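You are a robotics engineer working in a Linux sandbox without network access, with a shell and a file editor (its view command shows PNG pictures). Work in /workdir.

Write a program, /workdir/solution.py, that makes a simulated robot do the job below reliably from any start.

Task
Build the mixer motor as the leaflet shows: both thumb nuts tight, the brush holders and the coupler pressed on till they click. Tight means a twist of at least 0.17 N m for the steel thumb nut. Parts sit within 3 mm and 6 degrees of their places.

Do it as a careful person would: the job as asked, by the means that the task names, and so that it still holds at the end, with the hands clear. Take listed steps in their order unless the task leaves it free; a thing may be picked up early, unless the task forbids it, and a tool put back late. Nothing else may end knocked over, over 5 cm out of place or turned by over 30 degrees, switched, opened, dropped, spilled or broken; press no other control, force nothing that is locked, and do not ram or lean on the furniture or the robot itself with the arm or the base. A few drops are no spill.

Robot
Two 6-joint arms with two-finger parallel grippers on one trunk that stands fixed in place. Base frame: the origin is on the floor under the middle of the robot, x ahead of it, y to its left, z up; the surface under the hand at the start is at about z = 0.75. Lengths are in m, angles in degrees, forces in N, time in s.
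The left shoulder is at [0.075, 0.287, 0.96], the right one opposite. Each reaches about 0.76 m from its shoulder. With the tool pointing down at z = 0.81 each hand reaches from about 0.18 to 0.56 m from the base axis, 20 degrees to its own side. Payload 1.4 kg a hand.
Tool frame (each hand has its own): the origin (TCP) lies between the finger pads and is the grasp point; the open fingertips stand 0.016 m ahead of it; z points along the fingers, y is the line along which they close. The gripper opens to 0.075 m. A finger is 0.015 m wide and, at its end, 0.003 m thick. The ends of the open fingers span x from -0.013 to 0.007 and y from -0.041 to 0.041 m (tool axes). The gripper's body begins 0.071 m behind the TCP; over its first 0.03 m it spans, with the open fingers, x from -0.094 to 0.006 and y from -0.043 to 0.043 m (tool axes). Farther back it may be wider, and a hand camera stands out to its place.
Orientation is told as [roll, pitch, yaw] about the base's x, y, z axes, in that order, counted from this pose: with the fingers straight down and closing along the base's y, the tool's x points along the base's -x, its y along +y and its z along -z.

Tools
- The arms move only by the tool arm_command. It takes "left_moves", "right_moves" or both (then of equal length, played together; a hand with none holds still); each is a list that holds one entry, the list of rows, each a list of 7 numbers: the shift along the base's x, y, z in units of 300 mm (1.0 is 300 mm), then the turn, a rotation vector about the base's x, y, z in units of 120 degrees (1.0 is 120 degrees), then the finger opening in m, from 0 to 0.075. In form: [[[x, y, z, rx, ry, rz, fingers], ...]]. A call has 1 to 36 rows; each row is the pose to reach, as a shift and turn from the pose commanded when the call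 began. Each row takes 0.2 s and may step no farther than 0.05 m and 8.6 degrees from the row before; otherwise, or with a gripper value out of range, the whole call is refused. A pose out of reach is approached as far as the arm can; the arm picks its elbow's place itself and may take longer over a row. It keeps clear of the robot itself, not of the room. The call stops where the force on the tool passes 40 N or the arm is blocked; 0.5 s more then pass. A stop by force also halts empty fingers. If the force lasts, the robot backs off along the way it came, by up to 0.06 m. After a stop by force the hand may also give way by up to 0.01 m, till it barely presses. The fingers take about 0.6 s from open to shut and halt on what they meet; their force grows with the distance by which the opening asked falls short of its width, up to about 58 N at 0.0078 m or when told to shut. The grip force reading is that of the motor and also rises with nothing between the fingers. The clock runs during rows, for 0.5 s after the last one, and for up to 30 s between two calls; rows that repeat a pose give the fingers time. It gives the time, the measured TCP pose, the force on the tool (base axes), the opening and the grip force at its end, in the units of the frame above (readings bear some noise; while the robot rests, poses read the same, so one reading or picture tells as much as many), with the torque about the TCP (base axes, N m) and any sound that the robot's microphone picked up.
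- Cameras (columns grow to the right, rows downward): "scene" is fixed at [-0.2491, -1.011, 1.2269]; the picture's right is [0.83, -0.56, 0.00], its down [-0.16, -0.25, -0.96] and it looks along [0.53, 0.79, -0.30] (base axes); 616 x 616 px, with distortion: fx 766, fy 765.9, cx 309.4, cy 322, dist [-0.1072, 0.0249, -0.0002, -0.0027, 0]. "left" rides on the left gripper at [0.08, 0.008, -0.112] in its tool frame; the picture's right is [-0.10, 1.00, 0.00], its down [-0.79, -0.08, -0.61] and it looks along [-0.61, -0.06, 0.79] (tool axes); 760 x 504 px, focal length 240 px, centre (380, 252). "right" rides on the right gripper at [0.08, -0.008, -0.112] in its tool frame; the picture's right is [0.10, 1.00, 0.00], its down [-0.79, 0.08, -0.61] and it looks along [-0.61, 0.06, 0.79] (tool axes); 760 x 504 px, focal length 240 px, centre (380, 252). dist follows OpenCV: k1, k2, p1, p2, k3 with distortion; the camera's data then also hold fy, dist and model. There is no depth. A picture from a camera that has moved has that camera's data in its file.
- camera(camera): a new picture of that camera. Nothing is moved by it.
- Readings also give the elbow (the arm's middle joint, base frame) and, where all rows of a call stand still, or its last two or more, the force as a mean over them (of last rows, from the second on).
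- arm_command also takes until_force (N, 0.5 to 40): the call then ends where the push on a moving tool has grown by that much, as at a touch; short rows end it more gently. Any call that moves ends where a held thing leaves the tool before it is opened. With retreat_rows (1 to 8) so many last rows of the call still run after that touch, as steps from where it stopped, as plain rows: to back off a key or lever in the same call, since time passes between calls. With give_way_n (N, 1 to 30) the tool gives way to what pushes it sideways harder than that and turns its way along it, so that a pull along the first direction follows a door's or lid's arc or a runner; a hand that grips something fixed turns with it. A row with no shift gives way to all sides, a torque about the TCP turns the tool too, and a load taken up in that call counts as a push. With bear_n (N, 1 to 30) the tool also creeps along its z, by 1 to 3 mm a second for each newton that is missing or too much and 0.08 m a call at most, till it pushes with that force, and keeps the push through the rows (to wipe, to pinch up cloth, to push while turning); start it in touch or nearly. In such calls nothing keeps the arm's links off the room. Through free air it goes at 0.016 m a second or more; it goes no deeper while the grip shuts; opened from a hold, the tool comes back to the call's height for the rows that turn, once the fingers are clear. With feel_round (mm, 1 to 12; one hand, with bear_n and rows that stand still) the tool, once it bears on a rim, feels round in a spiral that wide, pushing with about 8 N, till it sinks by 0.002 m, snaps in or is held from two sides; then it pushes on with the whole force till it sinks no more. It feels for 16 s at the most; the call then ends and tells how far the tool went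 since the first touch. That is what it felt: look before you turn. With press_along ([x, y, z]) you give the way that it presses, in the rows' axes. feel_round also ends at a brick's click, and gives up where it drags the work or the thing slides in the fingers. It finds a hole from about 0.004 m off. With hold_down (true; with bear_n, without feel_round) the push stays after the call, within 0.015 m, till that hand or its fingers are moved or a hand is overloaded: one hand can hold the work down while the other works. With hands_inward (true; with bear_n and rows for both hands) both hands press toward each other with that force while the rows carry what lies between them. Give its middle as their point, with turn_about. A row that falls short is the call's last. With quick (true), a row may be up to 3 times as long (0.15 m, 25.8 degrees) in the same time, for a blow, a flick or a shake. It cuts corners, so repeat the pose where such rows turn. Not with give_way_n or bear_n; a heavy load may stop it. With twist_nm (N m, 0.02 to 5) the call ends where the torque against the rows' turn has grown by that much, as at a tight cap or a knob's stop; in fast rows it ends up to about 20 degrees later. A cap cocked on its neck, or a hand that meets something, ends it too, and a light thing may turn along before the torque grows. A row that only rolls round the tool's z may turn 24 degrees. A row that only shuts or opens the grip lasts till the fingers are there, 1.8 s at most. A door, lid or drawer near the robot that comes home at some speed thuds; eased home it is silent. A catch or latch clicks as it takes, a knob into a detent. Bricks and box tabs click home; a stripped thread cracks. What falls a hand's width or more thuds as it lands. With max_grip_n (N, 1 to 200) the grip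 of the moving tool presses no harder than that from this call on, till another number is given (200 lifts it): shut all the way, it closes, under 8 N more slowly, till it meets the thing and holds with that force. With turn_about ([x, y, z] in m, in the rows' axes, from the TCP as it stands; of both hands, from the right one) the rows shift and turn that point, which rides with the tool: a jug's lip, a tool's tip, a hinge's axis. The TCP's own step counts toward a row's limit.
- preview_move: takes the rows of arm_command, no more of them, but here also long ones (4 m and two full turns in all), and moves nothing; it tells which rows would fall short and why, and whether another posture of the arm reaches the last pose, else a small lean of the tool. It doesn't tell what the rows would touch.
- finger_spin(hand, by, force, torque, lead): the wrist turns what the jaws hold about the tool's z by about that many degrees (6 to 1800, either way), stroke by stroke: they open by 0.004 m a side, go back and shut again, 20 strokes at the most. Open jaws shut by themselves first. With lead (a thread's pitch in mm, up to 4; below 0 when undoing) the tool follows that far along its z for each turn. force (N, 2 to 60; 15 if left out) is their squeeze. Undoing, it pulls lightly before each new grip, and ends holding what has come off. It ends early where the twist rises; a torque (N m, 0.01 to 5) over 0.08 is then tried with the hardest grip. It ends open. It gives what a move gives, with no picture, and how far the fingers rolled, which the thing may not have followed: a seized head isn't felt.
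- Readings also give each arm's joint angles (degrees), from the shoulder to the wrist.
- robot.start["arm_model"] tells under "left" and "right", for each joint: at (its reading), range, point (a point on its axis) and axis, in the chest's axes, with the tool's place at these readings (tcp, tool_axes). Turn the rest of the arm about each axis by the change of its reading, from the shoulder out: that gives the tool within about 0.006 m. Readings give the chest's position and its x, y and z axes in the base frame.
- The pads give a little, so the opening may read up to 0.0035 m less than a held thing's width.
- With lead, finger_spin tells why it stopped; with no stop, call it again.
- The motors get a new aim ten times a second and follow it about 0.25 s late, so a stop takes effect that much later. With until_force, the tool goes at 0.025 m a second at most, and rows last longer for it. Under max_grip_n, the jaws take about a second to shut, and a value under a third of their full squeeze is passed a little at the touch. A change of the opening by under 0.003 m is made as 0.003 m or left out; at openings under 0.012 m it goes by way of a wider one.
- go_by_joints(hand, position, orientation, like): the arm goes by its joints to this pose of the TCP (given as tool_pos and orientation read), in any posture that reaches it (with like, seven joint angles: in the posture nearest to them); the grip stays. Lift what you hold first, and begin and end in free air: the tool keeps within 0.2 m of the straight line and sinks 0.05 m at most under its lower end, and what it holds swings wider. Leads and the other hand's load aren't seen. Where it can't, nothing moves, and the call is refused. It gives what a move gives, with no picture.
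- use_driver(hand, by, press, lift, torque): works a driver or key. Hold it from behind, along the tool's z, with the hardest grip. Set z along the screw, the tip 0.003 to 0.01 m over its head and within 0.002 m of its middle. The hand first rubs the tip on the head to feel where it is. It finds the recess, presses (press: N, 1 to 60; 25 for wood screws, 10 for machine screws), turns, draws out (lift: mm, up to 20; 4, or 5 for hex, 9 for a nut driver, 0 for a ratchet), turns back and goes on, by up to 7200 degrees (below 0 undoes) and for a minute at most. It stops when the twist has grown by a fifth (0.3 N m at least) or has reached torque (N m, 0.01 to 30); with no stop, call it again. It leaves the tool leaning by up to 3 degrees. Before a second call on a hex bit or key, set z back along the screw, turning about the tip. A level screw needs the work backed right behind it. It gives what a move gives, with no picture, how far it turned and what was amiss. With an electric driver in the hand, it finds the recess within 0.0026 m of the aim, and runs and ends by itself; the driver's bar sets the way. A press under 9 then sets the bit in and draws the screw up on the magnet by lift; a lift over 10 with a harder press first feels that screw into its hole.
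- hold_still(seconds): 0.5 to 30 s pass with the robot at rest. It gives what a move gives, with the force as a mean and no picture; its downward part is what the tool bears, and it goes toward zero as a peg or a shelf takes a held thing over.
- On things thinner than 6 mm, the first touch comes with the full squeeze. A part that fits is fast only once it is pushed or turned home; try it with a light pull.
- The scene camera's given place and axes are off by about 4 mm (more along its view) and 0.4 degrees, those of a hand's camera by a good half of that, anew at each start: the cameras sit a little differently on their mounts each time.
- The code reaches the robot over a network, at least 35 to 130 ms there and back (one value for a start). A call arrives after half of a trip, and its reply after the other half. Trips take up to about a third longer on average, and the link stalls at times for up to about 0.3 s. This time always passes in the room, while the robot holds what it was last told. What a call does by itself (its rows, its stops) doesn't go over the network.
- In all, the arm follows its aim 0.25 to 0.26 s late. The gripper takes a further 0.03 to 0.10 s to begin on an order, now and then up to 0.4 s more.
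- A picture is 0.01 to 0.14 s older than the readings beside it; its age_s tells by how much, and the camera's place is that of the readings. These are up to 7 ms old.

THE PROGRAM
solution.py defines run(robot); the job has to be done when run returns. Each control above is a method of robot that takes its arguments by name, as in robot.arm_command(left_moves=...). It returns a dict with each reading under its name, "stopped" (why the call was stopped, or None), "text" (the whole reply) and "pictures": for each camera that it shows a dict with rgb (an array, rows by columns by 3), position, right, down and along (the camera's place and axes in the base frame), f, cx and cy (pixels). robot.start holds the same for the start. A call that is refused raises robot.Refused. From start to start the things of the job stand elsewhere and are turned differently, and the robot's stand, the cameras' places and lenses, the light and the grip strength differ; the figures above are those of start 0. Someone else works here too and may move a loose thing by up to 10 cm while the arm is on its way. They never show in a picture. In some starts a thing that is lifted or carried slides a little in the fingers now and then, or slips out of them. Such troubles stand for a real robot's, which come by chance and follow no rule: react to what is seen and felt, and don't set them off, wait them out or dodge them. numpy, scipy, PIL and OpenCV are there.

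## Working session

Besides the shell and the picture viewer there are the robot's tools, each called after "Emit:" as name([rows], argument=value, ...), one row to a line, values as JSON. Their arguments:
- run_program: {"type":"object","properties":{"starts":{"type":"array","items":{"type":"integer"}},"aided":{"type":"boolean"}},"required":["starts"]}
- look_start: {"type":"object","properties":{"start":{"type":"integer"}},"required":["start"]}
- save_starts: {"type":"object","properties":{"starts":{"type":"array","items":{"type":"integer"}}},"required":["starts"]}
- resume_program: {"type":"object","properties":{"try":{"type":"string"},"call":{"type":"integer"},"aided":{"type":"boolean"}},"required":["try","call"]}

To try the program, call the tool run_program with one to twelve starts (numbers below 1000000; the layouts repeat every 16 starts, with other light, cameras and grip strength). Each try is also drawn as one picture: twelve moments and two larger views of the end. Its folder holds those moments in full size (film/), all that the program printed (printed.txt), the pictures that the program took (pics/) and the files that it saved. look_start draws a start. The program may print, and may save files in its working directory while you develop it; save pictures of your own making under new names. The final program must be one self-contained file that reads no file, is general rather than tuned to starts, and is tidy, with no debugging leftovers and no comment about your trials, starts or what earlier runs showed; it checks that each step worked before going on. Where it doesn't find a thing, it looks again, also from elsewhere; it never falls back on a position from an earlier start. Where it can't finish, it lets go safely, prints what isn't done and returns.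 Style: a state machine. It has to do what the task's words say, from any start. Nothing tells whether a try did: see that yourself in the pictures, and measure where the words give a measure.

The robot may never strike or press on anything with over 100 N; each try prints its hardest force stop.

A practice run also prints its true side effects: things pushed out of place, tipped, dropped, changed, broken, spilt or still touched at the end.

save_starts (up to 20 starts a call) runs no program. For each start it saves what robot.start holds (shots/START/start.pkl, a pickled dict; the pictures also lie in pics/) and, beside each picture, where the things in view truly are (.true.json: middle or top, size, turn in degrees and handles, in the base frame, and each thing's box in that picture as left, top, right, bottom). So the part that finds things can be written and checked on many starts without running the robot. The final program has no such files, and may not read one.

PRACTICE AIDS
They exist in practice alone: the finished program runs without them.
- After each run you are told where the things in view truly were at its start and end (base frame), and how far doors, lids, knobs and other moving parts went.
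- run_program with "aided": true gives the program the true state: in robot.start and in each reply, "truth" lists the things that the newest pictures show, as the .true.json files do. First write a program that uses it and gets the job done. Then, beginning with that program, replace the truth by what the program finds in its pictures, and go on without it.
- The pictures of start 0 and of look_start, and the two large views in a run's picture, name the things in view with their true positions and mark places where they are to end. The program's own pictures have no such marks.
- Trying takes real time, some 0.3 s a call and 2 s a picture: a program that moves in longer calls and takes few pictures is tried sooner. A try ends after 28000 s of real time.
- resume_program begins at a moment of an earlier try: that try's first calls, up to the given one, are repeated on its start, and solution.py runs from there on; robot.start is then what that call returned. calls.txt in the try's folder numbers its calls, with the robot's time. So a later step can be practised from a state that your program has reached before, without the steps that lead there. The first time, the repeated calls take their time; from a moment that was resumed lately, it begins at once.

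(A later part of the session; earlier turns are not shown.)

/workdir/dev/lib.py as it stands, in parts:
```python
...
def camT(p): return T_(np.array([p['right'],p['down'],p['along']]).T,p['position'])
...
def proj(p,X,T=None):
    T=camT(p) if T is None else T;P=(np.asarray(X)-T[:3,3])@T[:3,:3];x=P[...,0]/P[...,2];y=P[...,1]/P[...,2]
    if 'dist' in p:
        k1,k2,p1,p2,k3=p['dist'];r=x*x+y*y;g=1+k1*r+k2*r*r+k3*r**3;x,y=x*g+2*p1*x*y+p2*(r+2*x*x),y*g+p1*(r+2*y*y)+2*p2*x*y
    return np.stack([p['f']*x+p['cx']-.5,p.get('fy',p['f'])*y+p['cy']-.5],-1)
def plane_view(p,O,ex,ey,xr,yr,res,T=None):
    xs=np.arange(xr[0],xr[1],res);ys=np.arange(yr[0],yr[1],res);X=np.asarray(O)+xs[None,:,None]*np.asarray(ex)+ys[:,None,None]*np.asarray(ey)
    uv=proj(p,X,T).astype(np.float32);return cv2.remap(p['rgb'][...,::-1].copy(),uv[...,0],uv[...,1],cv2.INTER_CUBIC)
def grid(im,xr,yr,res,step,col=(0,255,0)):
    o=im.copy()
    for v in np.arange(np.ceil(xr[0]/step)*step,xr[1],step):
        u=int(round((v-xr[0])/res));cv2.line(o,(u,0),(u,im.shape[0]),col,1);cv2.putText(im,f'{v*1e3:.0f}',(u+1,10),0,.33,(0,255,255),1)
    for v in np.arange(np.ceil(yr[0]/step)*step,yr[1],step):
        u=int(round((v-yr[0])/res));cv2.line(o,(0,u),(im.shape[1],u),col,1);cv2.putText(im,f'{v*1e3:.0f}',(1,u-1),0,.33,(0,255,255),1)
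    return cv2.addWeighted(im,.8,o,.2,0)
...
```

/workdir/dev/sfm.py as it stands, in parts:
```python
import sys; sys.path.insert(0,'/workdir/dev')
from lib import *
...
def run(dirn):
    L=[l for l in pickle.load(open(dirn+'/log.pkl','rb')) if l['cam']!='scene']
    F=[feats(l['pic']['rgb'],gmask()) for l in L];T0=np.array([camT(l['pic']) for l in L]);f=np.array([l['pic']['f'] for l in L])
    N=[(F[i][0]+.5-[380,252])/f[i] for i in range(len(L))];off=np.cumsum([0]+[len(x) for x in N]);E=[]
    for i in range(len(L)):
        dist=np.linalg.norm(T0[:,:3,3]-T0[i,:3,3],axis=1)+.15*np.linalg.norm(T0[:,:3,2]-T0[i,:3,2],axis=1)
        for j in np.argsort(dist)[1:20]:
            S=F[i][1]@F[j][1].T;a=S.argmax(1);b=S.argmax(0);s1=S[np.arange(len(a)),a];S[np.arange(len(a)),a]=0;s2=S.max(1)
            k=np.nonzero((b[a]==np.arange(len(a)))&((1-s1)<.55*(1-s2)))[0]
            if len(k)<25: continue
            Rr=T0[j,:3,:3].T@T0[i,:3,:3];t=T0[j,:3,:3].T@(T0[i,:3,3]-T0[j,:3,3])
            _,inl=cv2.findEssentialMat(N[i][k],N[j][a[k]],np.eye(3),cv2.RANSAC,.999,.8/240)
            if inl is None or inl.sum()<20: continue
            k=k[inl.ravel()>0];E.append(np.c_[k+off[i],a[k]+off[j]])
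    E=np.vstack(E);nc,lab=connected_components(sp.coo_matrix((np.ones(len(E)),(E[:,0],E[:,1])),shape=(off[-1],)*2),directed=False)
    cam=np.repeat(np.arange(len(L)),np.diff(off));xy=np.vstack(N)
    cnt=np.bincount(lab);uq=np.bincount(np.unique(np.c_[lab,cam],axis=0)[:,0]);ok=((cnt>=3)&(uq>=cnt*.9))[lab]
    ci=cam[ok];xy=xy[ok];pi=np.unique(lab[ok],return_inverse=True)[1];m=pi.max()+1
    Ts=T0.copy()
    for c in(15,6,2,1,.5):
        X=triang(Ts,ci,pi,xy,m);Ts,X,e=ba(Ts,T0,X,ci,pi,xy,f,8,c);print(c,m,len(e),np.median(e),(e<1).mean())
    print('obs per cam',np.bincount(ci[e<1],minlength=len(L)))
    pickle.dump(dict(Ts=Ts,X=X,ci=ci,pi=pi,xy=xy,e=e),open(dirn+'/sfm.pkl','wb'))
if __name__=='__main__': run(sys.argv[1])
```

Emit:
run_program(starts=[15,0], aided=true)

```text
start 15: the program ran to its end; ended at 355 s after 280 calls; force stops 0; side effects: none; picture: runs/006_start15/film.png
truly, at the start (base frame, m): motor frame middle [0.28, -0.198, 0.804], turned -135.0 degrees; ball bearing middle [0.535, 0.158, 0.755], turned 96.0 degrees; ball bearing middle [0.494, 0.209, 0.755], turned -37.0 degrees; long brass pillar middle [0.353, 0.037, 0.769], turned -39.0 degrees; short blue pillar middle [0.405, 0.015, 0.76], turned -28.0 degrees; long brass pillar middle [0.385, -0.221, 0.769], turned 151.0 degrees; short blue pillar middle [0.495, 0.035, 0.76], turned 178.0 degrees; stator middle [0.503, 0.321, 0.766], turned 24.0 degrees; armature middle [0.354, -0.02, 0.811], turned 76.0 degrees; bearing bridge middle [0.374, 0.251, 0.756], turned 161.0 degrees; cooling fan middle [0.367, 0.453, 0.759], turned 108.0 degrees; brush holder middle [0.505, 0.094, 0.758], turned 147.0 degrees; steel thumb nut middle [0.55, -0.149, 0.757],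 turned -103.0 degrees; brush holder middle [0.272, 0.058, 0.758], turned -53.0 degrees; steel thumb nut middle [0.542, 0.008, 0.757], turned -146.0 degrees; black coupler middle [0.411, 0.161, 0.759], turned -159.0 degrees
truly, at the end (base frame, m): motor frame middle [0.28, -0.198, 0.804], turned -135.0 degrees; ball bearing middle [0.535, 0.158, 0.755], turned 96.0 degrees; ball bearing middle [0.494, 0.209, 0.755], turned -37.0 degrees; long brass pillar middle [0.353, 0.037, 0.769], turned -39.0 degrees; short blue pillar middle [0.405, 0.015, 0.76], turned -28.0 degrees; long brass pillar middle [0.385, -0.221, 0.769], turned 151.0 degrees; short blue pillar middle [0.495, 0.035, 0.76], turned 178.0 degrees; stator middle [0.503, 0.321, 0.766], turned 24.0 degrees; armature middle [0.354, -0.02, 0.811], turned 76.0 degrees; bearing bridge middle [0.374, 0.251, 0.756], turned 161.0 degrees; cooling fan middle [0.367, 0.453, 0.759], turned 108.0 degrees; brush holder middle [0.505, 0.094, 0.758], turned 147.0 degrees; steel thumb nut middle [0.55, -0.149, 0.757], turned -103.0 degrees; brush holder middle [0.272, 0.058, 0.758], turned -53.0 degrees; steel thumb nut middle [0.559, 0.091, 0.757], turned -158.0 degrees; black coupler middle [0.411, 0.161, 0.759], turned -159.0 degrees

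start 0: the program ran to its end; ended at 361 s after 284 calls; force stops 0; side effects: none; picture: runs/006_start0/film.png
truly, at the start (base frame, m): motor frame middle [0.485, 0.047, 0.804], turned -96.0 degrees; ball bearing middle [0.401, 0.122, 0.755], turned -180.0 degrees; ball bearing middle [0.455, -0.065, 0.755], turned 107.0 degrees; long brass pillar middle [0.404, -0.007, 0.769], turned -178.0 degrees; short blue pillar middle [0.454, -0.191, 0.76], turned 66.0 degrees; long brass pillar middle [0.342, -0.148, 0.769], turned 108.0 degrees; short blue pillar middle [0.314, -0.271, 0.76], turned -60.0 degrees; stator middle [0.366, 0.348, 0.766], turned 129.0 degrees; armature middle [0.5, -0.132, 0.811], turned 93.0 degrees; bearing bridge middle [0.484, 0.2, 0.756], turned 164.0 degrees; cooling fan middle [0.486, 0.377, 0.759], turned 145.0 degrees; brush holder middle [0.593, -0.06, 0.758], turned -5.0 degrees; steel thumb nut middle [0.417, -0.36, 0.757], turned 46.0 degrees; brush holder middle [0.435, -0.288, 0.758], turned 20.0 degrees; steel thumb nut middle [0.36, -0.049, 0.757], turned -161.0 degrees; black coupler middle [0.579, 0.05, 0.759], turned 145.0 degrees
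truly, at the end (base frame, m): motor frame middle [0.485, 0.047, 0.804], turned -96.0 degrees; ball bearing middle [0.401, 0.122, 0.755], turned -180.0 degrees; ball bearing middle [0.455, -0.065, 0.755], turned 107.0 degrees; long brass pillar middle [0.404, -0.007, 0.769], turned -178.0 degrees; short blue pillar middle [0.454, -0.191, 0.76], turned 66.0 degrees; long brass pillar middle [0.342, -0.148, 0.769], turned 108.0 degrees; short blue pillar middle [0.314, -0.271, 0.76], turned -60.0 degrees; stator middle [0.366, 0.348, 0.766], turned 129.0 degrees; armature middle [0.5, -0.132, 0.811], turned 93.0 degrees; bearing bridge middle [0.484, 0.2, 0.756], turned 164.0 degrees; cooling fan middle [0.486, 0.377, 0.759], turned 145.0 degrees; brush holder middle [0.593, -0.06, 0.758], turned -5.0 degrees; steel thumb nut middle [0.417, -0.36, 0.757], turned 46.0 degrees; brush holder middle [0.435, -0.288, 0.758], turned 20.0 degrees; steel thumb nut middle [0.36, -0.049, 0.757], turned -161.0 degrees; black coupler middle [0.579, 0.05, 0.759], turned 145.0 degrees
```

```bash
cd /workdir; (OMP_NUM_THREADS=1 python3 dev/sfm.py runs/006_start0 > /tmp/o1 2>&1 &  OMP_NUM_THREADS=1 python3 dev/sfm.py runs/006_start15 > /tmp/o2 2>&1; wait); tail -n 9 /tmp/o1 /tmp/o2
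cat >> dev/lib.py <<'E'
def look_at(p,c,half,n,T=None):
    T=camT(p) if T is None else T;v=np.asarray(c)-T[:3,3];v/=np.linalg.norm(v);ex=np.cross(v,[0,0,1]);ex/=np.linalg.norm(ex)
    return plane_view(p,c,ex,np.cross(v,ex),(-half,half-1e-9),(-half,half-1e-9),2*half/n,T)
def mosaic(ims,cols):
    h=max(i.shape[0] for i in ims);w=max(i.shape[1] for i in ims)
    ims=[cv2.copyMakeBorder(i,0,h-i.shape[0],0,w-i.shape[1],0) for i in ims]
    while len(ims)%cols: ims.append(np.zeros_like(ims[0]))
    return np.vstack([np.hstack(ims[i:i+cols]) for i in range(0,len(ims),cols)])
E
cat > /tmp/a.py <<'E'
import sys; sys.path.insert(0,'/workdir/dev')
from lib import *
out={}
for dn in('runs/006_start15','runs/006_start0'):
    L=[l for l in pickle.load(open(dn+'/log.pkl','rb')) if l['cam']!='scene'];Ts=pickle.load(open(dn+'/sfm.pkl','rb'))['Ts']
    for i,(l,T) in enumerate(zip(L,Ts)):
        if l['tag']=='up':continue
        n=l['tag'][1];ts=[t for t in l['truth'] if t['name']==n]
        if not ts: continue
        t=min(ts,key=lambda t:np.linalg.norm(t['centre']-T[:3,3]-.1*T[:3,2]));c=np.array(t['centre'])
        half=max(t['size'])*.62+.004
        if n=='motor frame':c[2]=.775;half=.06
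        im=look_at(l['pic'],c,half,500 if n=='motor frame' else 260,T);cv2.putText(im,f'{dn[-2:]}:{i}',(2,12),0,.4,(0,255,255));out.setdefault(n,[]).append((np.linalg.norm(c-T[:3,3]),im))
cv2.imwrite('/tmp/t.png',mosaic([i for _,i in sorted(out.pop('motor frame'),key=lambda x:x[0])[:6]],3))
cv2.imwrite('/tmp/t2.png',mosaic([i for n in out for _,i in sorted(out[n],key=lambda x:x[0])[:3]],6))
E
python3 /tmp/a.py
```

```text
==> /tmp/o1 <==
2 4945 25625 0.3315826386066076 0.8357463414634146
1 4945 25625 0.30018875836121794 0.8419512195121951
0.5 4945 25625 0.25870967186496113 0.8305951219512195
obs per cam [132 288 107 362 182 310 191 370 292 414  18 199 193 302 233 349  97 281
 166 296 199 301 232 317 128 333  93 220 189 246 169 324 165 258  12  35
  42 166   8  45  75 128 154 277  32  73  67  99  58 214  84 173  32  59
  37 110  28 131   7  83 154 172  61 100  60 133  41 101 129 206 238 326
 412 505 316 513 321 547 278 468 166 223 284 508  27  56 209 513 323 476
  89 301 258 415  96 236  77 204  89 238 111 168  33 151 224 355  60 128]

==> /tmp/o2 <==
2 4344 20468 0.33672176512068763 0.856312292358804
1 4344 20468 0.3075883875158395 0.8593902677350009
0.5 4344 20468 0.26383578089589277 0.8460035176861442
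obs per cam [117 168 192 267  25 172   0  96  69  79   3  11  97 184  79 120  23  64
  27  82  18  20  14  19   9  17   4  90  17  84   0  14  81 188  74 250
 258 364 104 222 234 452 131 290  79 212  72 254 323 448 158 253 115 313
 134 192  37  86 149 268 249 444 145 288 218 339 232 441  86 257 497 558
  76 255  14 122 159 369 222 490 187 421 241 457  30 217 162 297 373 463
  77 105  29 155  36 137  60 125  47  74  25  95  49  71]
```

View /tmp/t.png

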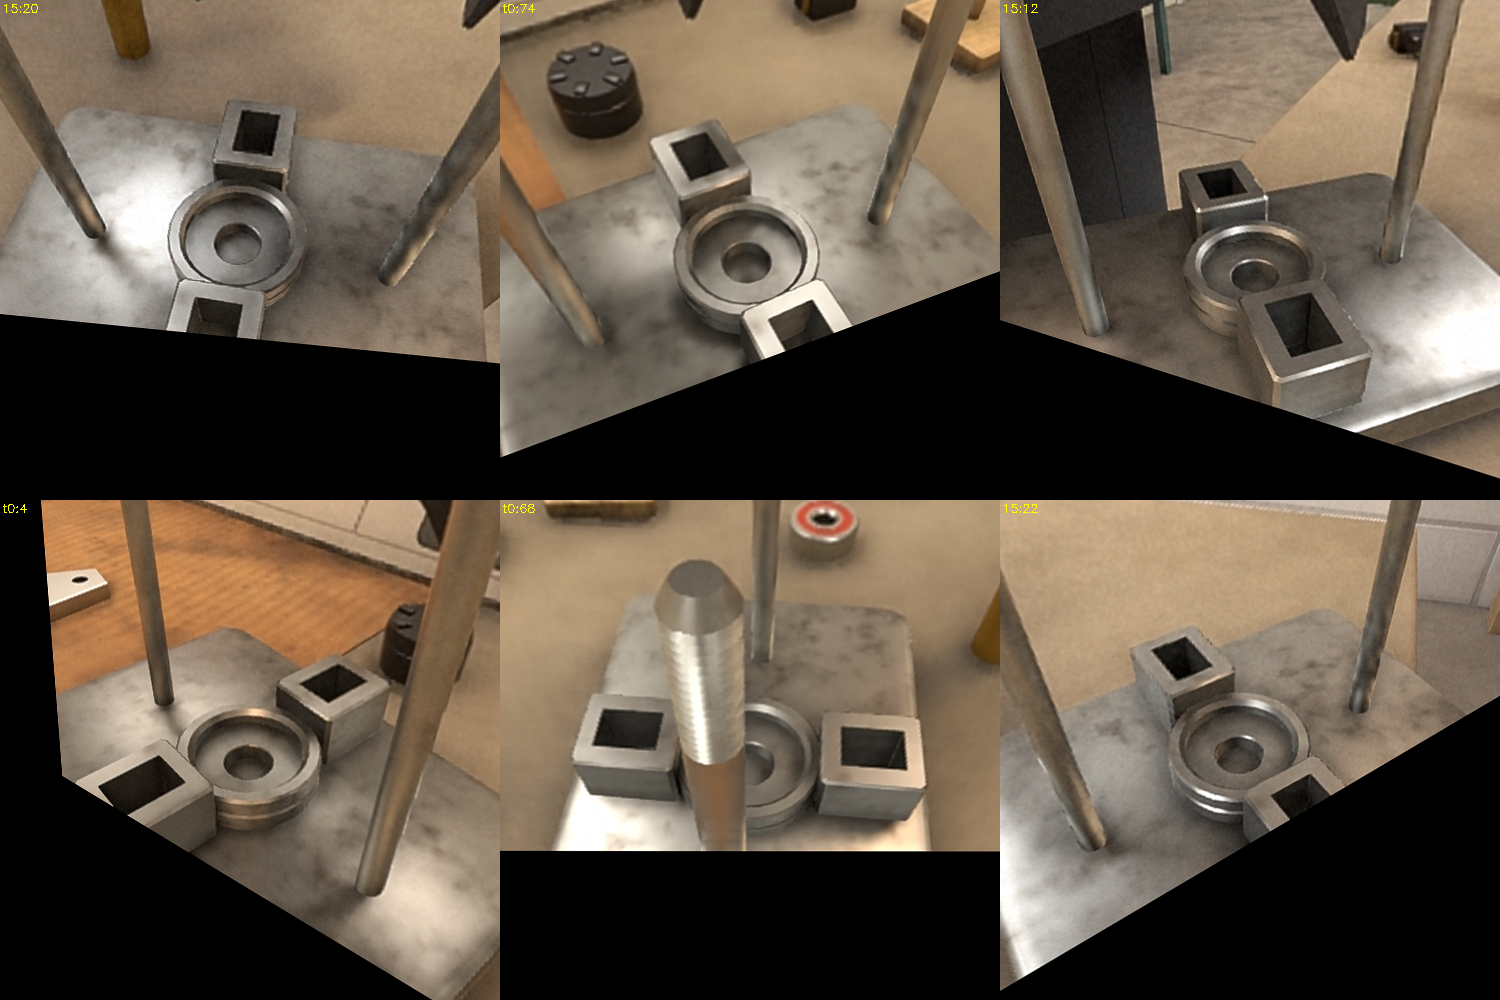

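View /tmp/t2.png

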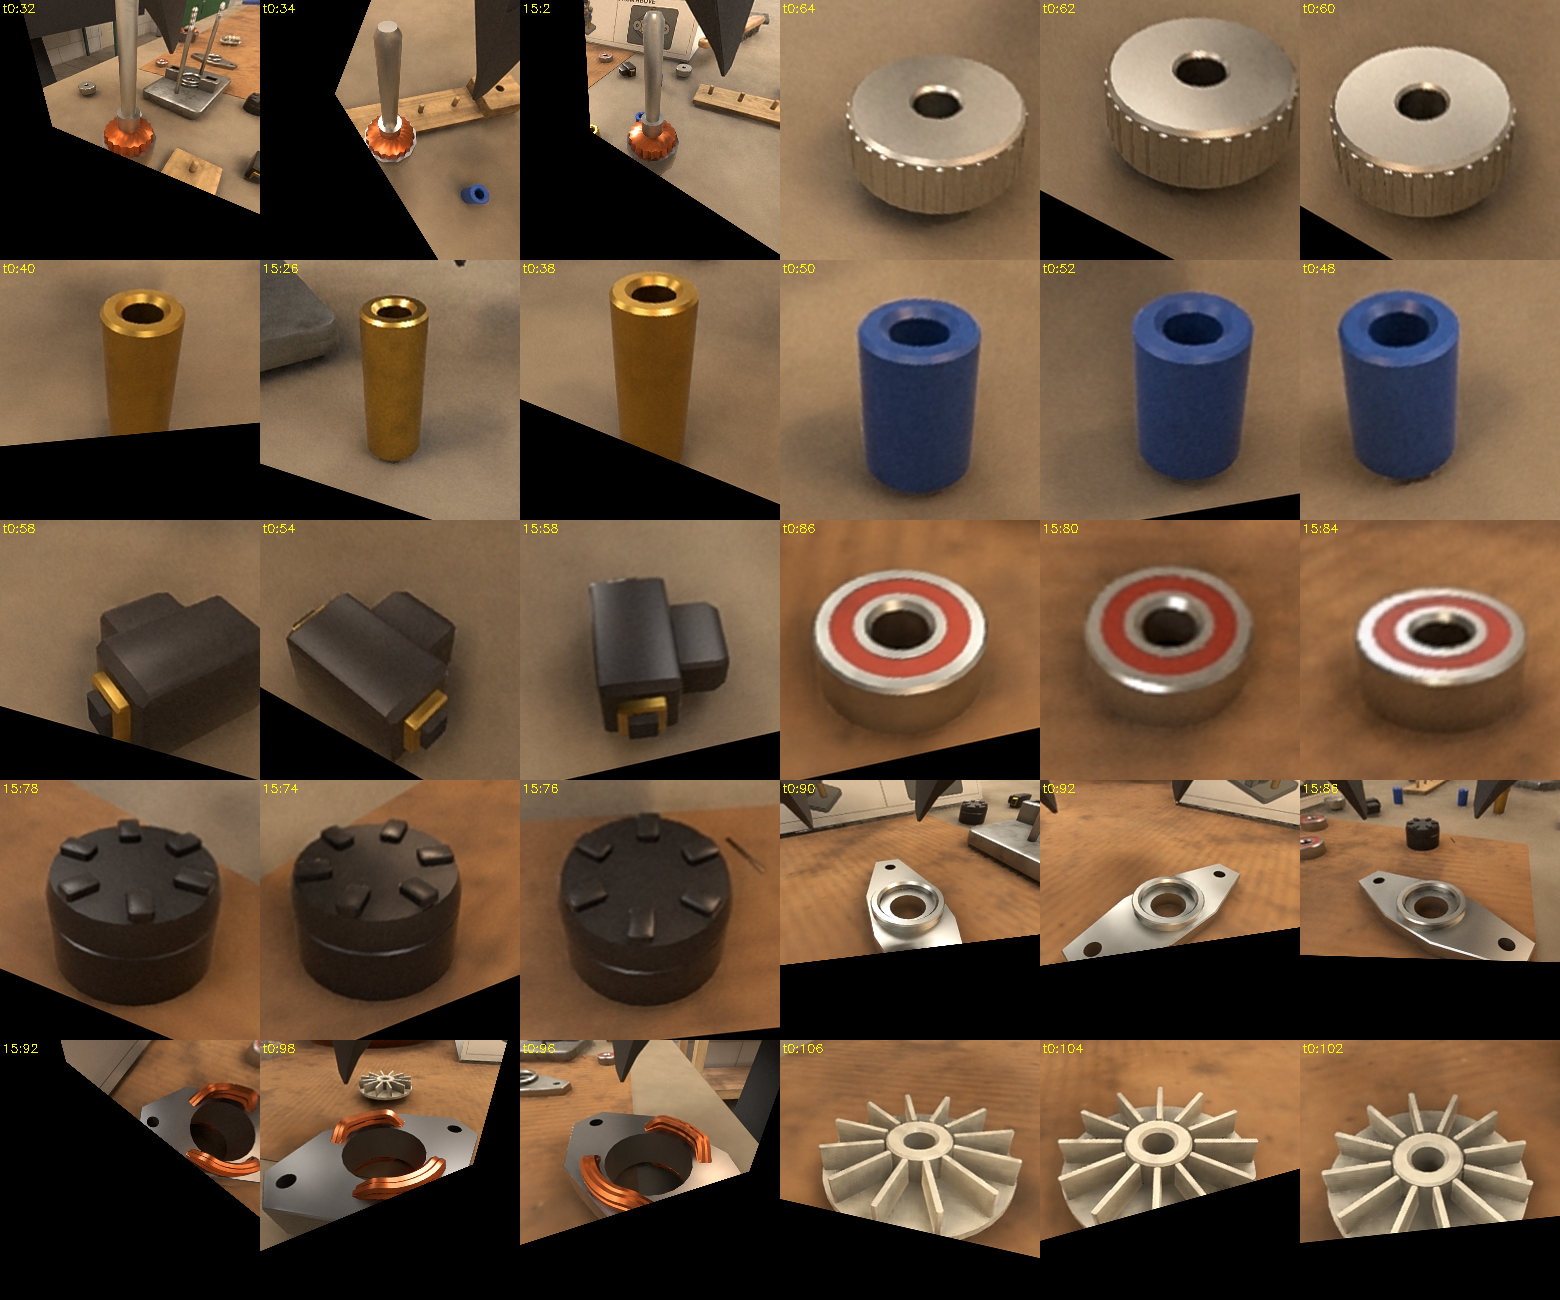

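```bash
cd /workdir; mkdir -p src; cat > src/a_geometry.py <<'E'
import base64
from dataclasses import dataclass, field

import cv2
import numpy as np
from scipy.spatial import ConvexHull
from scipy.spatial.transform import Rotation

MM = 1e-3
UP = np.array([0.0, 0.0, 1.0])


# ---------------------------------------------------------------- geometry

def pose(rotation=None, position=(0, 0, 0)):
    T = np.eye(4)
    if rotation is not None:
        T[:3, :3] = rotation
    T[:3, 3] = position
    return T


def turn(vector):
    return Rotation.from_rotvec(vector).as_matrix()


def turn_vector(rotation):
    return Rotation.from_matrix(rotation).as_rotvec()


def about(axis, degrees):
    c, s = np.cos(np.radians(degrees)), np.sin(np.radians(degrees))
    i, j = (("xyz".index(axis) + k) % 3 for k in (1, 2))
    R = np.eye(3)
    R[i, i], R[i, j], R[j, i], R[j, j] = c, -s, s, c
    return R


def inverse(T):
    return pose(T[:3, :3].T, -T[:3, :3].T @ T[:3, 3])


def carry(T, points):
    return np.asarray(points) @ T[:3, :3].T + T[:3, 3]


def shifted(T, shift):
    return pose(T[:3, :3], T[:3, 3] + shift)


def nudged(T, step):
    """T shifted by step[:3] and turned about its own origin by step[3:]."""
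    return pose(turn(step[3:]) @ T[:3, :3], T[:3, 3] + step[:3])


def gap(A, B):
    """The step that nudges A to B."""
    return np.r_[B[:3, 3] - A[:3, 3], turn_vector(B[:3, :3] @ A[:3, :3].T)]


def heading(T):
    return np.degrees(np.arctan2(T[1, 0], T[0, 0]))


def wrap(degrees, period=360):
    return (degrees + period / 2) % period - period / 2


def length(v):
    return np.linalg.norm(v, axis=-1)


def unit(v):
    return v / np.maximum(length(v), 1e-12)[..., None]


def half_spaces(points):
    """Rows [n, d] of the convex hull of points: n.p + d < 0 inside."""
    return np.unique(ConvexHull(points).equations.round(7), axis=0)
E
cat > src/b_shape.py <<'E'


# ---------------------------------------------------------------- part models

class Shape:
    """Edges, solids and colour marks of a thing. Built in mm, kept in m."""

    def __init__(self, spacing=2.0):
        self.spacing = spacing
        self.points, self.tangents, self.tags = np.zeros((0, 3)), np.zeros((0, 3)), []
        self.barrels, self.solids, self.marks = [], [], {}
        self.skin = np.zeros((0, 3))

    def _edge(self, points, tangents, tag):
        self.points = np.vstack([self.points, points * MM])
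        self.tangents = np.vstack([self.tangents, tangents])
        self.tags += [tag] * len(points)
        return self

    def line(self, a, b, tag=''):
        a, b = np.array(a, float), np.array(b, float)
        n = max(1, round(length(b - a) / self.spacing))
        share = (np.arange(n)[:, None] + 0.5) / n
        return self._edge(a + (b - a) * share, np.tile(unit(b - a), (n, 1)), tag)

    def loop(self, corners, z, tag=''):
        for a, b in zip(corners, np.roll(corners, -1, 0)):
            self.line([*a, z], [*b, z], tag)
        return self

    def circle(self, r, z, at=(0, 0), arc=(0, 360), tag=''):
        n = max(round(14 * (arc[1] - arc[0]) / 360), round(np.radians(arc[1] - arc[0]) * r / self.spacing))
        a = np.radians(arc[0] + (arc[1] - arc[0]) * (np.arange(n) + 0.5) / n)
        return self._edge(np.c_[at[0] + r * np.cos(a), at[1] + r * np.sin(a), np.full(n, z)],
                          np.c_[-np.sin(a), np.cos(a), np.zeros(n)], tag)

    def prism(self, corners, z0, z1):
        """A convex solid that hides what lies behind it."""
        self.solids.append(half_spaces(np.array([[*c, z] for c in corners for z in (z0, z1)]) * MM))
        return self

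    def barrel(self, r, z0, z1, at=(0, 0), tag=''):
        """An upright cylinder; its two outline edges depend on the view."""
        zs = np.linspace(z0, z1, max(2, round((z1 - z0) / self.spacing)) + 2)[1:-1]
        self.barrels.append((np.array(at) * MM, r * MM, zs * MM, tag))
        return self.prism(ring(r, 12, at), z0, z1)

    def outline(self, eye):
        """Edge points and tangents as seen from eye, in the shape's own axes."""
        points, tangents = [self.points], [self.tangents]
        for at, r, zs, _ in self.barrels:
            away = eye[:2] - at
            c = min(r / length(away), 1.0)
            along = unit(away)
            across = np.array([-along[1], along[0]]) * np.sqrt(1 - c * c)
            for side in (1, -1):
                points.append(np.c_[np.tile(at + r * (c * along + side * across), (len(zs), 1)), zs])
                tangents.append(np.tile(side * UP, (len(zs), 1)))
        return np.vstack(points), np.vstack(tangents)


def ring(r, n, at=(0, 0)):
    a = np.arange(n) * 2 * np.pi / n
    return np.c_[at[0] + r * np.cos(a), at[1] + r * np.sin(a)]


def rectangle(half_x, half_y, at=(0, 0)):
    return np.array([[1, 1], [-1, 1], [-1, -1], [1, -1]]) * [half_x, half_y] + np.array(at, float)


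def mirrored(quarter):
    """A polygon from the corners of its first quadrant."""
    q = np.array(quarter, float)
    return np.vstack([q, q[::-1] * [-1, 1], -q, q[::-1] * [1, -1]])


def hidden(eye, points, solids, skin=0.5 * MM):
    """Which points lie behind one of the convex solids, seen from eye."""
    out = np.zeros(len(points), bool)
    for planes in solids:
        start = planes[:, :3] @ eye + planes[:, 3] + skin
        slope = (points - eye) @ planes[:, :3].T
        slope[np.abs(slope) < 1e-9] = 1e-9
        cut = -start / slope
        enter = np.where(slope < 0, cut, 0).max(1)
        leave = np.where(slope > 0, cut, 1).min(1)
        out |= enter < np.minimum(leave, 1)
    return out
E
cat > dev/meas.py <<'E'
import sys; sys.path.insert(0,'/workdir/dev')
from lib import *
for f in('a_geometry','b_shape'): exec(open(f'/workdir/src/{f}.py').read())
np.set_printoptions(suppress=True,linewidth=200,precision=2)
def prep(rgb): return cv2.GaussianBlur(np.log(rgb.astype(np.float32)+30),(0,0),.6)
def search(img,uv,n,reach):
    s=np.arange(-reach-1.5,reach+1.51,.5);t=np.c_[-n[:,1],n[:,0]]
    pr=0
    for k in(-.8,0,.8):
        m=(uv[:,None]+s[None,:,None]*n[:,None]+k*t[:,None]).astype(np.float32);pr=pr+cv2.remap(img,m[...,0],m[...,1],cv2.INTER_CUBIC,borderMode=cv2.BORDER_REPLICATE)/3
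    g=length(pr[:,2:]-pr[:,:-2]);s=s[2:-2];a,b,c=g[:,:-2],g[:,1:-1],g[:,2:]
    pk=(b>a)&(b>=c);sub=s+.25*(a-c)/np.minimum(a-2*b+c,-1e-9)
    sc=np.where(pk,b**2/(b**2+.08**2)*b**.3*np.exp(-.5*(sub/(reach*.6))**2),0);k=sc.argmax(1);i=np.arange(len(k))
    return sub[i,k]*(sc.max(1)>0),np.where(sc.max(1)>0,b[i,k]**2/(b[i,k]**2+.06**2),0)
GM=np.ones((504,760),bool);_m=np.zeros((504,760),np.uint8)
cv2.fillPoly(_m,[np.array([[325,208],[300,215],[195,335],[240,420],[275,504],[490,504],[530,420],[585,335],[460,215],[435,208],[432,325],[330,325]])],1);GM=_m==0
def vis(sh,T,p,C):
    eye=carry(inverse(T),C[:3,3]);P,Tg=sh.outline(eye);X=carry(T,P);uv=proj(p,X,C);d=proj(p,X+1e-4*Tg@T[:3,:3].T,C)-uv
    okk=~hidden(eye,P,sh.solids)&(((X-C[:3,3])@C[:3,2])>.02)&(uv>5).all(1)&(uv<[754,498]).all(1)
    okk[okk]=GM[uv[okk,1].astype(int),uv[okk,0].astype(int)];t=unit(d)
    return okk,X,uv,np.c_[t[:,1],-t[:,0]]
def load(name,rmax=.25):
    """instances: list of (T, [(pic,C,img)])"""
    out=[]
    for dn in('runs/006_start0','runs/006_start15','runs/004_start0'):
        L=[l for l in pickle.load(open('/workdir/'+dn+'/log.pkl','rb')) if l['cam']!='scene'];S=pickle.load(open('/workdir/'+dn+'/sfm.pkl','rb'));cnt=np.bincount(S['ci'][S['e']<1],minlength=len(L));ins={}
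        for l,C,c in zip(L,S['Ts'],cnt):
            for t in l['truth']:
                if t['name']!=name or c<45: continue
                P=(np.array(t['centre'])-C[:3,3])@C[:3,:3];uv=proj(l['pic'],t['centre'],C)
                if .03<P[2]<rmax and 10<uv[0]<750 and -20<uv[1]<420 and GM[max(0,int(uv[1])),int(uv[0])]: ins.setdefault(tuple(t['centre']),(t,[]))[1].append((P[2],l['pic'],C))
        for t,v in ins.values():
            v=[(p,C.copy(),prep(p['rgb'])) for _,p,C in sorted(v,key=lambda x:x[0])[:10]]
            if len(v)>=3: out.append((t,v))
    return out
def coarse(sh,T,v,rng=7,yaws=(0,)):
    """per-view image shift search, then triangulate the origin"""
    A=np.zeros((3,3));b=np.zeros(3);best=None
    for yw in yaws:
        Ty=T@pose(about('z',yw)) if np.isscalar(yw) else pose(yw@T[:3,:3],T[:3,3]);g=np.stack(np.meshgrid(*[np.arange(-rng,rng+.1,1)]*2,np.arange(-4,4.1,1)),-1).reshape(-1,3)*MM;sc=np.zeros(len(g))
        for p,C,img in v:
            okk,X,uv,n=vis(sh,Ty,p,C)
            if okk.sum()<10: continue
            k=np.nonzero(okk)[0][::max(1,okk.sum()//120)];gx=cv2.Sobel(img,-1,1,0)/8;gy=cv2.Sobel(img,-1,0,1)/8
            u=proj(p,X[k][None]+g[:,None],C).astype(np.float32);e=length(cv2.remap(gx,u[...,0],u[...,1],1)*n[k,0,None]+cv2.remap(gy,u[...,0],u[...,1],1)*n[k,1,None]);sc+=(e/(e+.1)).mean(1)
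        if best is None or sc.max()>best[0]: best=sc.max(),shifted(Ty,g[sc.argmax()])
    return best[1]
def calibrate(build,par,free,insts,reaches=(3,3,2,2,1.5,1.5,1.2,1.2),psig=1.5):
    """insts: list of [T, views]; refines par, T and per-view camera slack"""
    p0=dict(par)
    for reach in reaches:
        sh=build(par);dsh=[build({**par,k:par[k]+1e-3}) for k in free];nf=len(free);H=np.eye(nf)/psig**2;g=np.array([(p0[k]-par[k])/psig**2 for k in free]);st=[];rs=[]
        for I in insts:
            T=I[0];nv=len(I[1]);N=nf+6+3*nv;Hi=np.zeros((N,N));gi=np.zeros(N);Hi[nf:,nf:]=np.diag([1e-2]*3+[1/.5**2]*2+[1e-2]+[1/.4**2]*3*nv)
            if not isinstance(I[-1],dict): I.append({'z':T[:3,2].copy(),'s':np.zeros((nv,3))})
            gi[nf+3:nf+5]=np.degrees(np.cross(T[:3,2],I[2]['z']))[:2]/.5**2;gi[nf+6:]=-I[2]['s'].ravel()/.4**2
            for j,(p,C,img) in enumerate(I[1]):
                okk,X,uv,n=vis(sh,T,p,C)
                if okk.sum()<10: continue
                X,uv,n=X[okk],uv[okk],n[okk];r,w=search(img,uv,n,reach*1.3);rs.append(r[w>.5]);w=w/(1+(r/(reach*.4))**2)/1.2**2
                G=np.stack([((proj(p,X+1e-6*e,C)-uv)*n).sum(1)*1e3 for e in np.eye(3)],1);J=np.zeros((len(r),N));eye=carry(inverse(T),C[:3,3])
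                for i,d in enumerate(dsh):
                    Q=d.outline(eye)[0]
                    if len(Q)==len(okk): J[:,i]=((carry(T,Q[okk])-X)*1e6*G).sum(1)
                J[:,nf:nf+3]=G;J[:,nf+3:nf+6]=np.cross(X-T[:3,3],G)*1e3*np.pi/180;J[:,nf+6+3*j:nf+9+3*j]=-G
                Hi+=J.T@(J*w[:,None]);gi+=J.T@(w*r)
            K=np.linalg.solve(Hi[nf:,nf:],np.c_[Hi[nf:,:nf],gi[nf:]]);H+=Hi[:nf,:nf]-Hi[:nf,nf:]@K[:,:-1];g=g+gi[:nf]-Hi[:nf,nf:]@K[:,-1];st.append(K)
        d=np.linalg.solve(H,g) if nf else np.zeros(0)
        for k,x in zip(free,d): par[k]+=x
        for I,K in zip(insts,st):
            x=K[:,-1]-K[:,:-1]@d;I[0]=nudged(I[0],np.r_[x[:3]*MM,np.radians(x[3:6])]);I[2]['s']+=x[6:].reshape(-1,3)
            for j,(p,C,img) in enumerate(I[1]): C[:3,3]+=x[6+3*j:9+3*j]*MM
    sd=np.sqrt(np.diag(np.linalg.inv(H))) if nf else []
    print(' '.join(f'{k}={par[k]:.2f}({s:.2f})' for k,s in zip(free,sd)),'| mad px %.2f'%np.median(abs(np.concatenate(rs))))
def overlay(sh,T,view,c,half,n=400):
    p,C,_=view;c=carry(T,np.array(c)*MM);im=look_at(p,c,half,n,C);okk,X,uv,_=vis(sh,T,p,C)
    v=unit(c-C[:3,3]);ex=unit(np.cross(v,UP));ey=np.cross(v,ex);d=X[okk]-C[:3,3];d=d/(d@v)[:,None]*length(c-C[:3,3])
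    for u in np.c_[d@ex,d@ey]/half*n/2+n/2: cv2.circle(im,tuple((u*16).astype(int)),14,(0,255,0),-1,16,4)
    return im
E
cat > /tmp/a.py <<'E'
exec(open('/workdir/dev/meas.py').read())
def build(p):
    s=Shape(3)
    for z in(p['zt'],p['zb']):
        for k in(1,-1): s.line([-57,k*45,z],[57,k*45,z]).line([k*65,-37,z],[k*65,37,z])
    s.prism(rectangle(65,45),p['zb'],p['zt'])
    for k in(1,-1):
        s.barrel(p['rs'],12,103,(k*p['xs'],0)); s.prism(rectangle(10,11,(0,k*28)),10,25)
    s.prism(ring(17,12),10,20)
    return s
par=dict(zt=9,zb=1,rs=3,xs=40)
insts=[]
for t,v in load('motor frame'):
    T=pose(about('z',t['yaw']),[*t['centre'][:2],.75]);insts.append([coarse(build(par),T,v,yaws=(-1.5,0,1.5)),v]);print(len(v),(insts[-1][0]-T)[:3,3]*1e3)
calibrate(build,par,['zt','rs','xs'],insts)
pickle.dump(insts,open('/tmp/fr.pkl','wb'))
ims=[overlay(build(par),I[0],I[1][k],[0,0,35],.085,500) for I in insts for k in(2,7)]
cv2.imwrite('/tmp/t.png',mosaic(ims,3))
E
python3 /tmp/a.py
```

```text
10 [0. 1. 4.]
10 [1. 1. 1.]
5 [ 0. -2.  4.]
zt=10.12(0.15) rs=2.93(0.01) xs=40.31(0.04) | mad px 0.37Traceback (most recent call last):
  File "/tmp/a.py", line 17, in <module>
    ims=[overlay(build(par),I[0],I[1][k],[0,0,35],.085,500) for I in insts for k in(2,7)]
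                                 ~~~~^^^
IndexError: list index out of range
```

View /tmp/t.png

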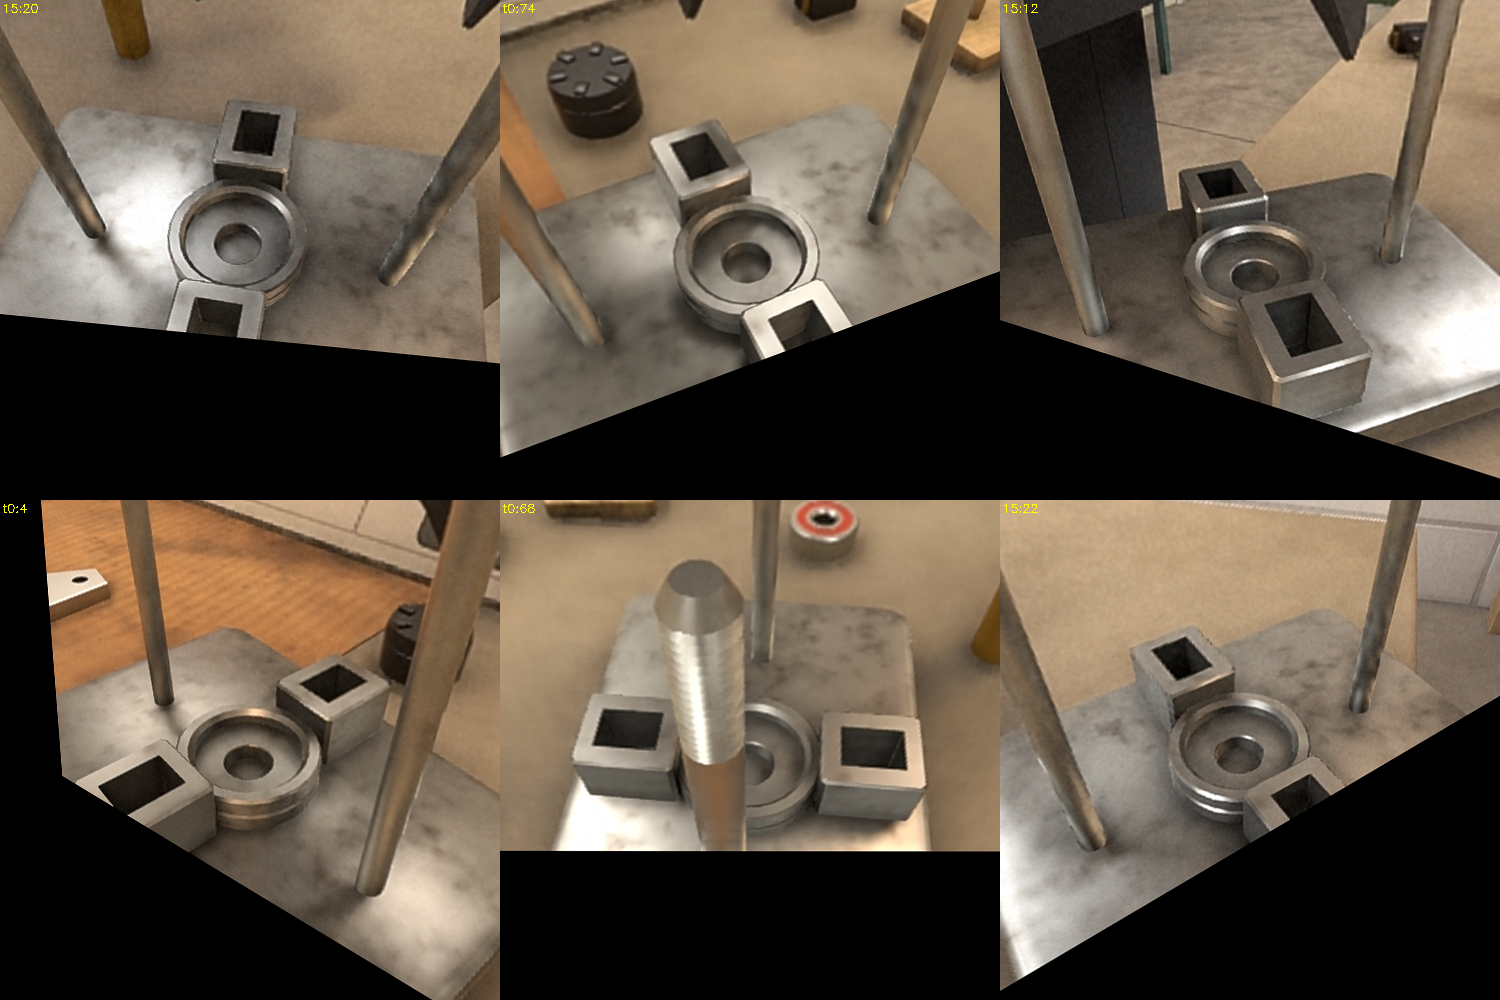

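```bash
cd /workdir; cat >> dev/meas.py <<'E'
def stack(insts,z,xr,yr,res=.00025,step=.005,nmax=8):
    acc=0;wt=0
    for I in insts:
        T=I[0]
        for p,C,_ in I[1][:nmax]:
            im=plane_view(p,carry(T,[0,0,z*MM]),T[:3,0],T[:3,1],xr,yr,res,C).astype(np.float32);m=cv2.erode((im.sum(2)>0).astype(np.uint8),np.ones((9,9)))
            l=cv2.GaussianBlur(np.log(im+30),(0,0),1);g=np.hypot(length(cv2.Sobel(l,-1,1,0)),length(cv2.Sobel(l,-1,0,1)));acc=acc+m*g/(g+.5);wt=wt+m
    im=cv2.cvtColor(np.clip(acc/(wt+.5)*420,0,255).astype(np.uint8),8);im=grid(im,xr,yr,res,step);cv2.putText(im,f'z={z}',(30,30),0,.5,(0,0,255),2);return im
E
cat > /tmp/a.py <<'E'
exec(open('/workdir/dev/meas.py').read())
insts=pickle.load(open('/tmp/fr.pkl','rb'))
cv2.imwrite('/tmp/t.png',mosaic([stack(insts,z,(-.022,.022),(-.045,.045),.00018) for z in(15,19,21,23,25,27)],6))
E
python3 /tmp/a.py
```

```text
(no output)
```

View /tmp/t.png

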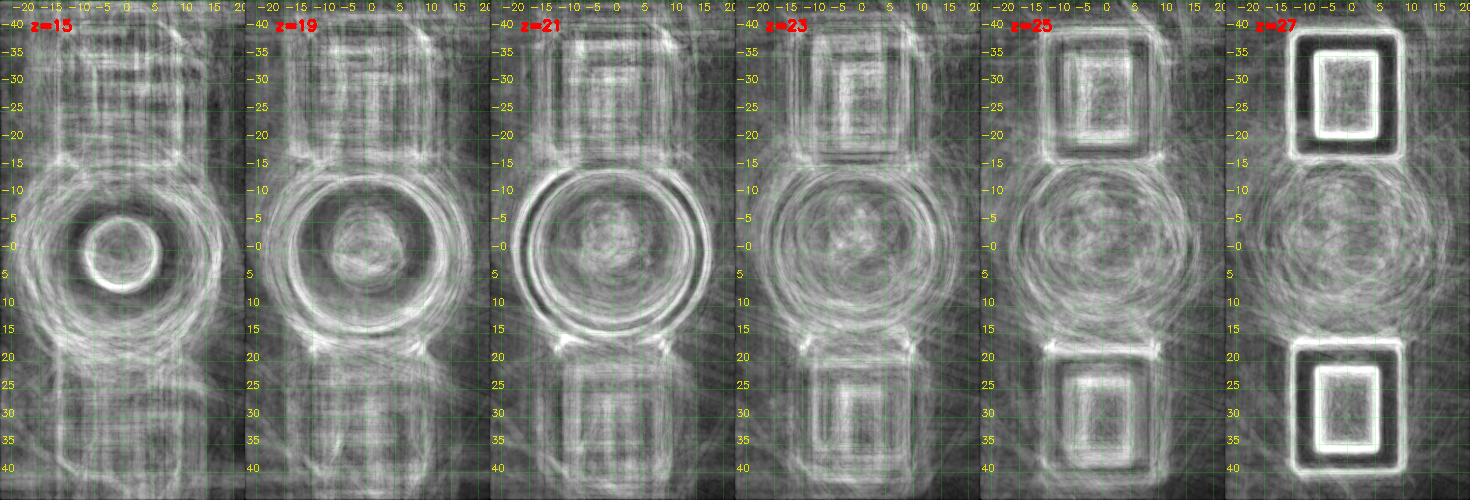

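```bash
cd /workdir; cat > /tmp/a.py <<'E'
exec(open('/workdir/dev/meas.py').read())
def build(p):
    s=Shape(2.5)
    for z in(p['zt'],p['zb']):
        for k in(1,-1): s.line([-57,k*p['hy'],z],[57,k*p['hy'],z]).line([k*p['hx'],-37,z],[k*p['hx'],37,z])
    s.prism(rectangle(p['hx'],p['hy']),p['zb'],p['zt'])
    for k in(1,-1):
        s.barrel(p['rs'],12,103,(k*40,0)); s.prism(rectangle(p['sx'],p['sy'],(0,k*p['yc'])),10,p['zs2'])
        s.loop(rectangle(p['sx'],p['sy'],(0,k*p['yc'])),p['zs2']).loop(rectangle(p['ox'],p['oy'],(0,k*p['yc'])),p['zs'])
        s.circle(1.5,108,(k*40,0)).circle(3,p['zc'],(k*40,0),)
        s.circle(3,p['zp'],(k*40,0))
    s.circle(p['ro'],p['zo']).circle(p['ri'],p['zi']).circle(p['rh'],p['zh'])
    for a in range(12): s.prism(np.r_[ring(17,12)[[a,a-1]],ring(13.5,12)[[a,a-1]]],10,19.5)
    return s
par=dict(zt=10,zb=1,rs=3,hx=65,hy=45,sx=10,sy=11.3,yc=28.1,zs2=26.5,zs=27,ox=5.2,oy=7.2,zc=104,zp=11,ro=17,zo=20.5,ri=13.3,zi=19.5,rh=6,zh=15)
insts=[I[:2] for I in pickle.load(open('/tmp/fr.pkl','rb'))]
calibrate(build,par,list(par),insts,reaches=(3,3,2,2,2,1.5,1.5,1.5,1.2,1.2))
pickle.dump(insts,open('/tmp/fr2.pkl','wb'))
for I in insts: print(I[0][:3,3],I[0][:3,2])
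ims=[overlay(build(par),I[0],I[1][k],[0,0,35],.085,750) for I,k in ((insts[0],7),(insts[1],4))]
cv2.imwrite('/tmp/t.png',mosaic(ims,2))
E
python3 /tmp/a.py
```

```text
zt=11.00(0.08) zb=1.02(0.14) rs=2.91(0.01) hx=64.34(0.04) hy=44.33(0.04) sx=10.01(0.03) sy=11.58(0.04) yc=27.99(0.03) zs2=27.34(0.08) zs=28.04(0.08) ox=5.19(0.03) oy=7.17(0.04) zc=104.08(0.07) zp=12.31(0.11) ro=16.91(0.03) zo=21.90(0.09) ri=13.27(0.03) zi=20.70(0.09) rh=6.01(0.05) zh=16.65(0.11) | mad px 0.33
[0.49 0.05 0.75] [-0.  0.  1.]
[ 0.28 -0.2   0.75] [-0. -0.  1.]
[0.48 0.05 0.75] [ 0. -0.  1.]
```

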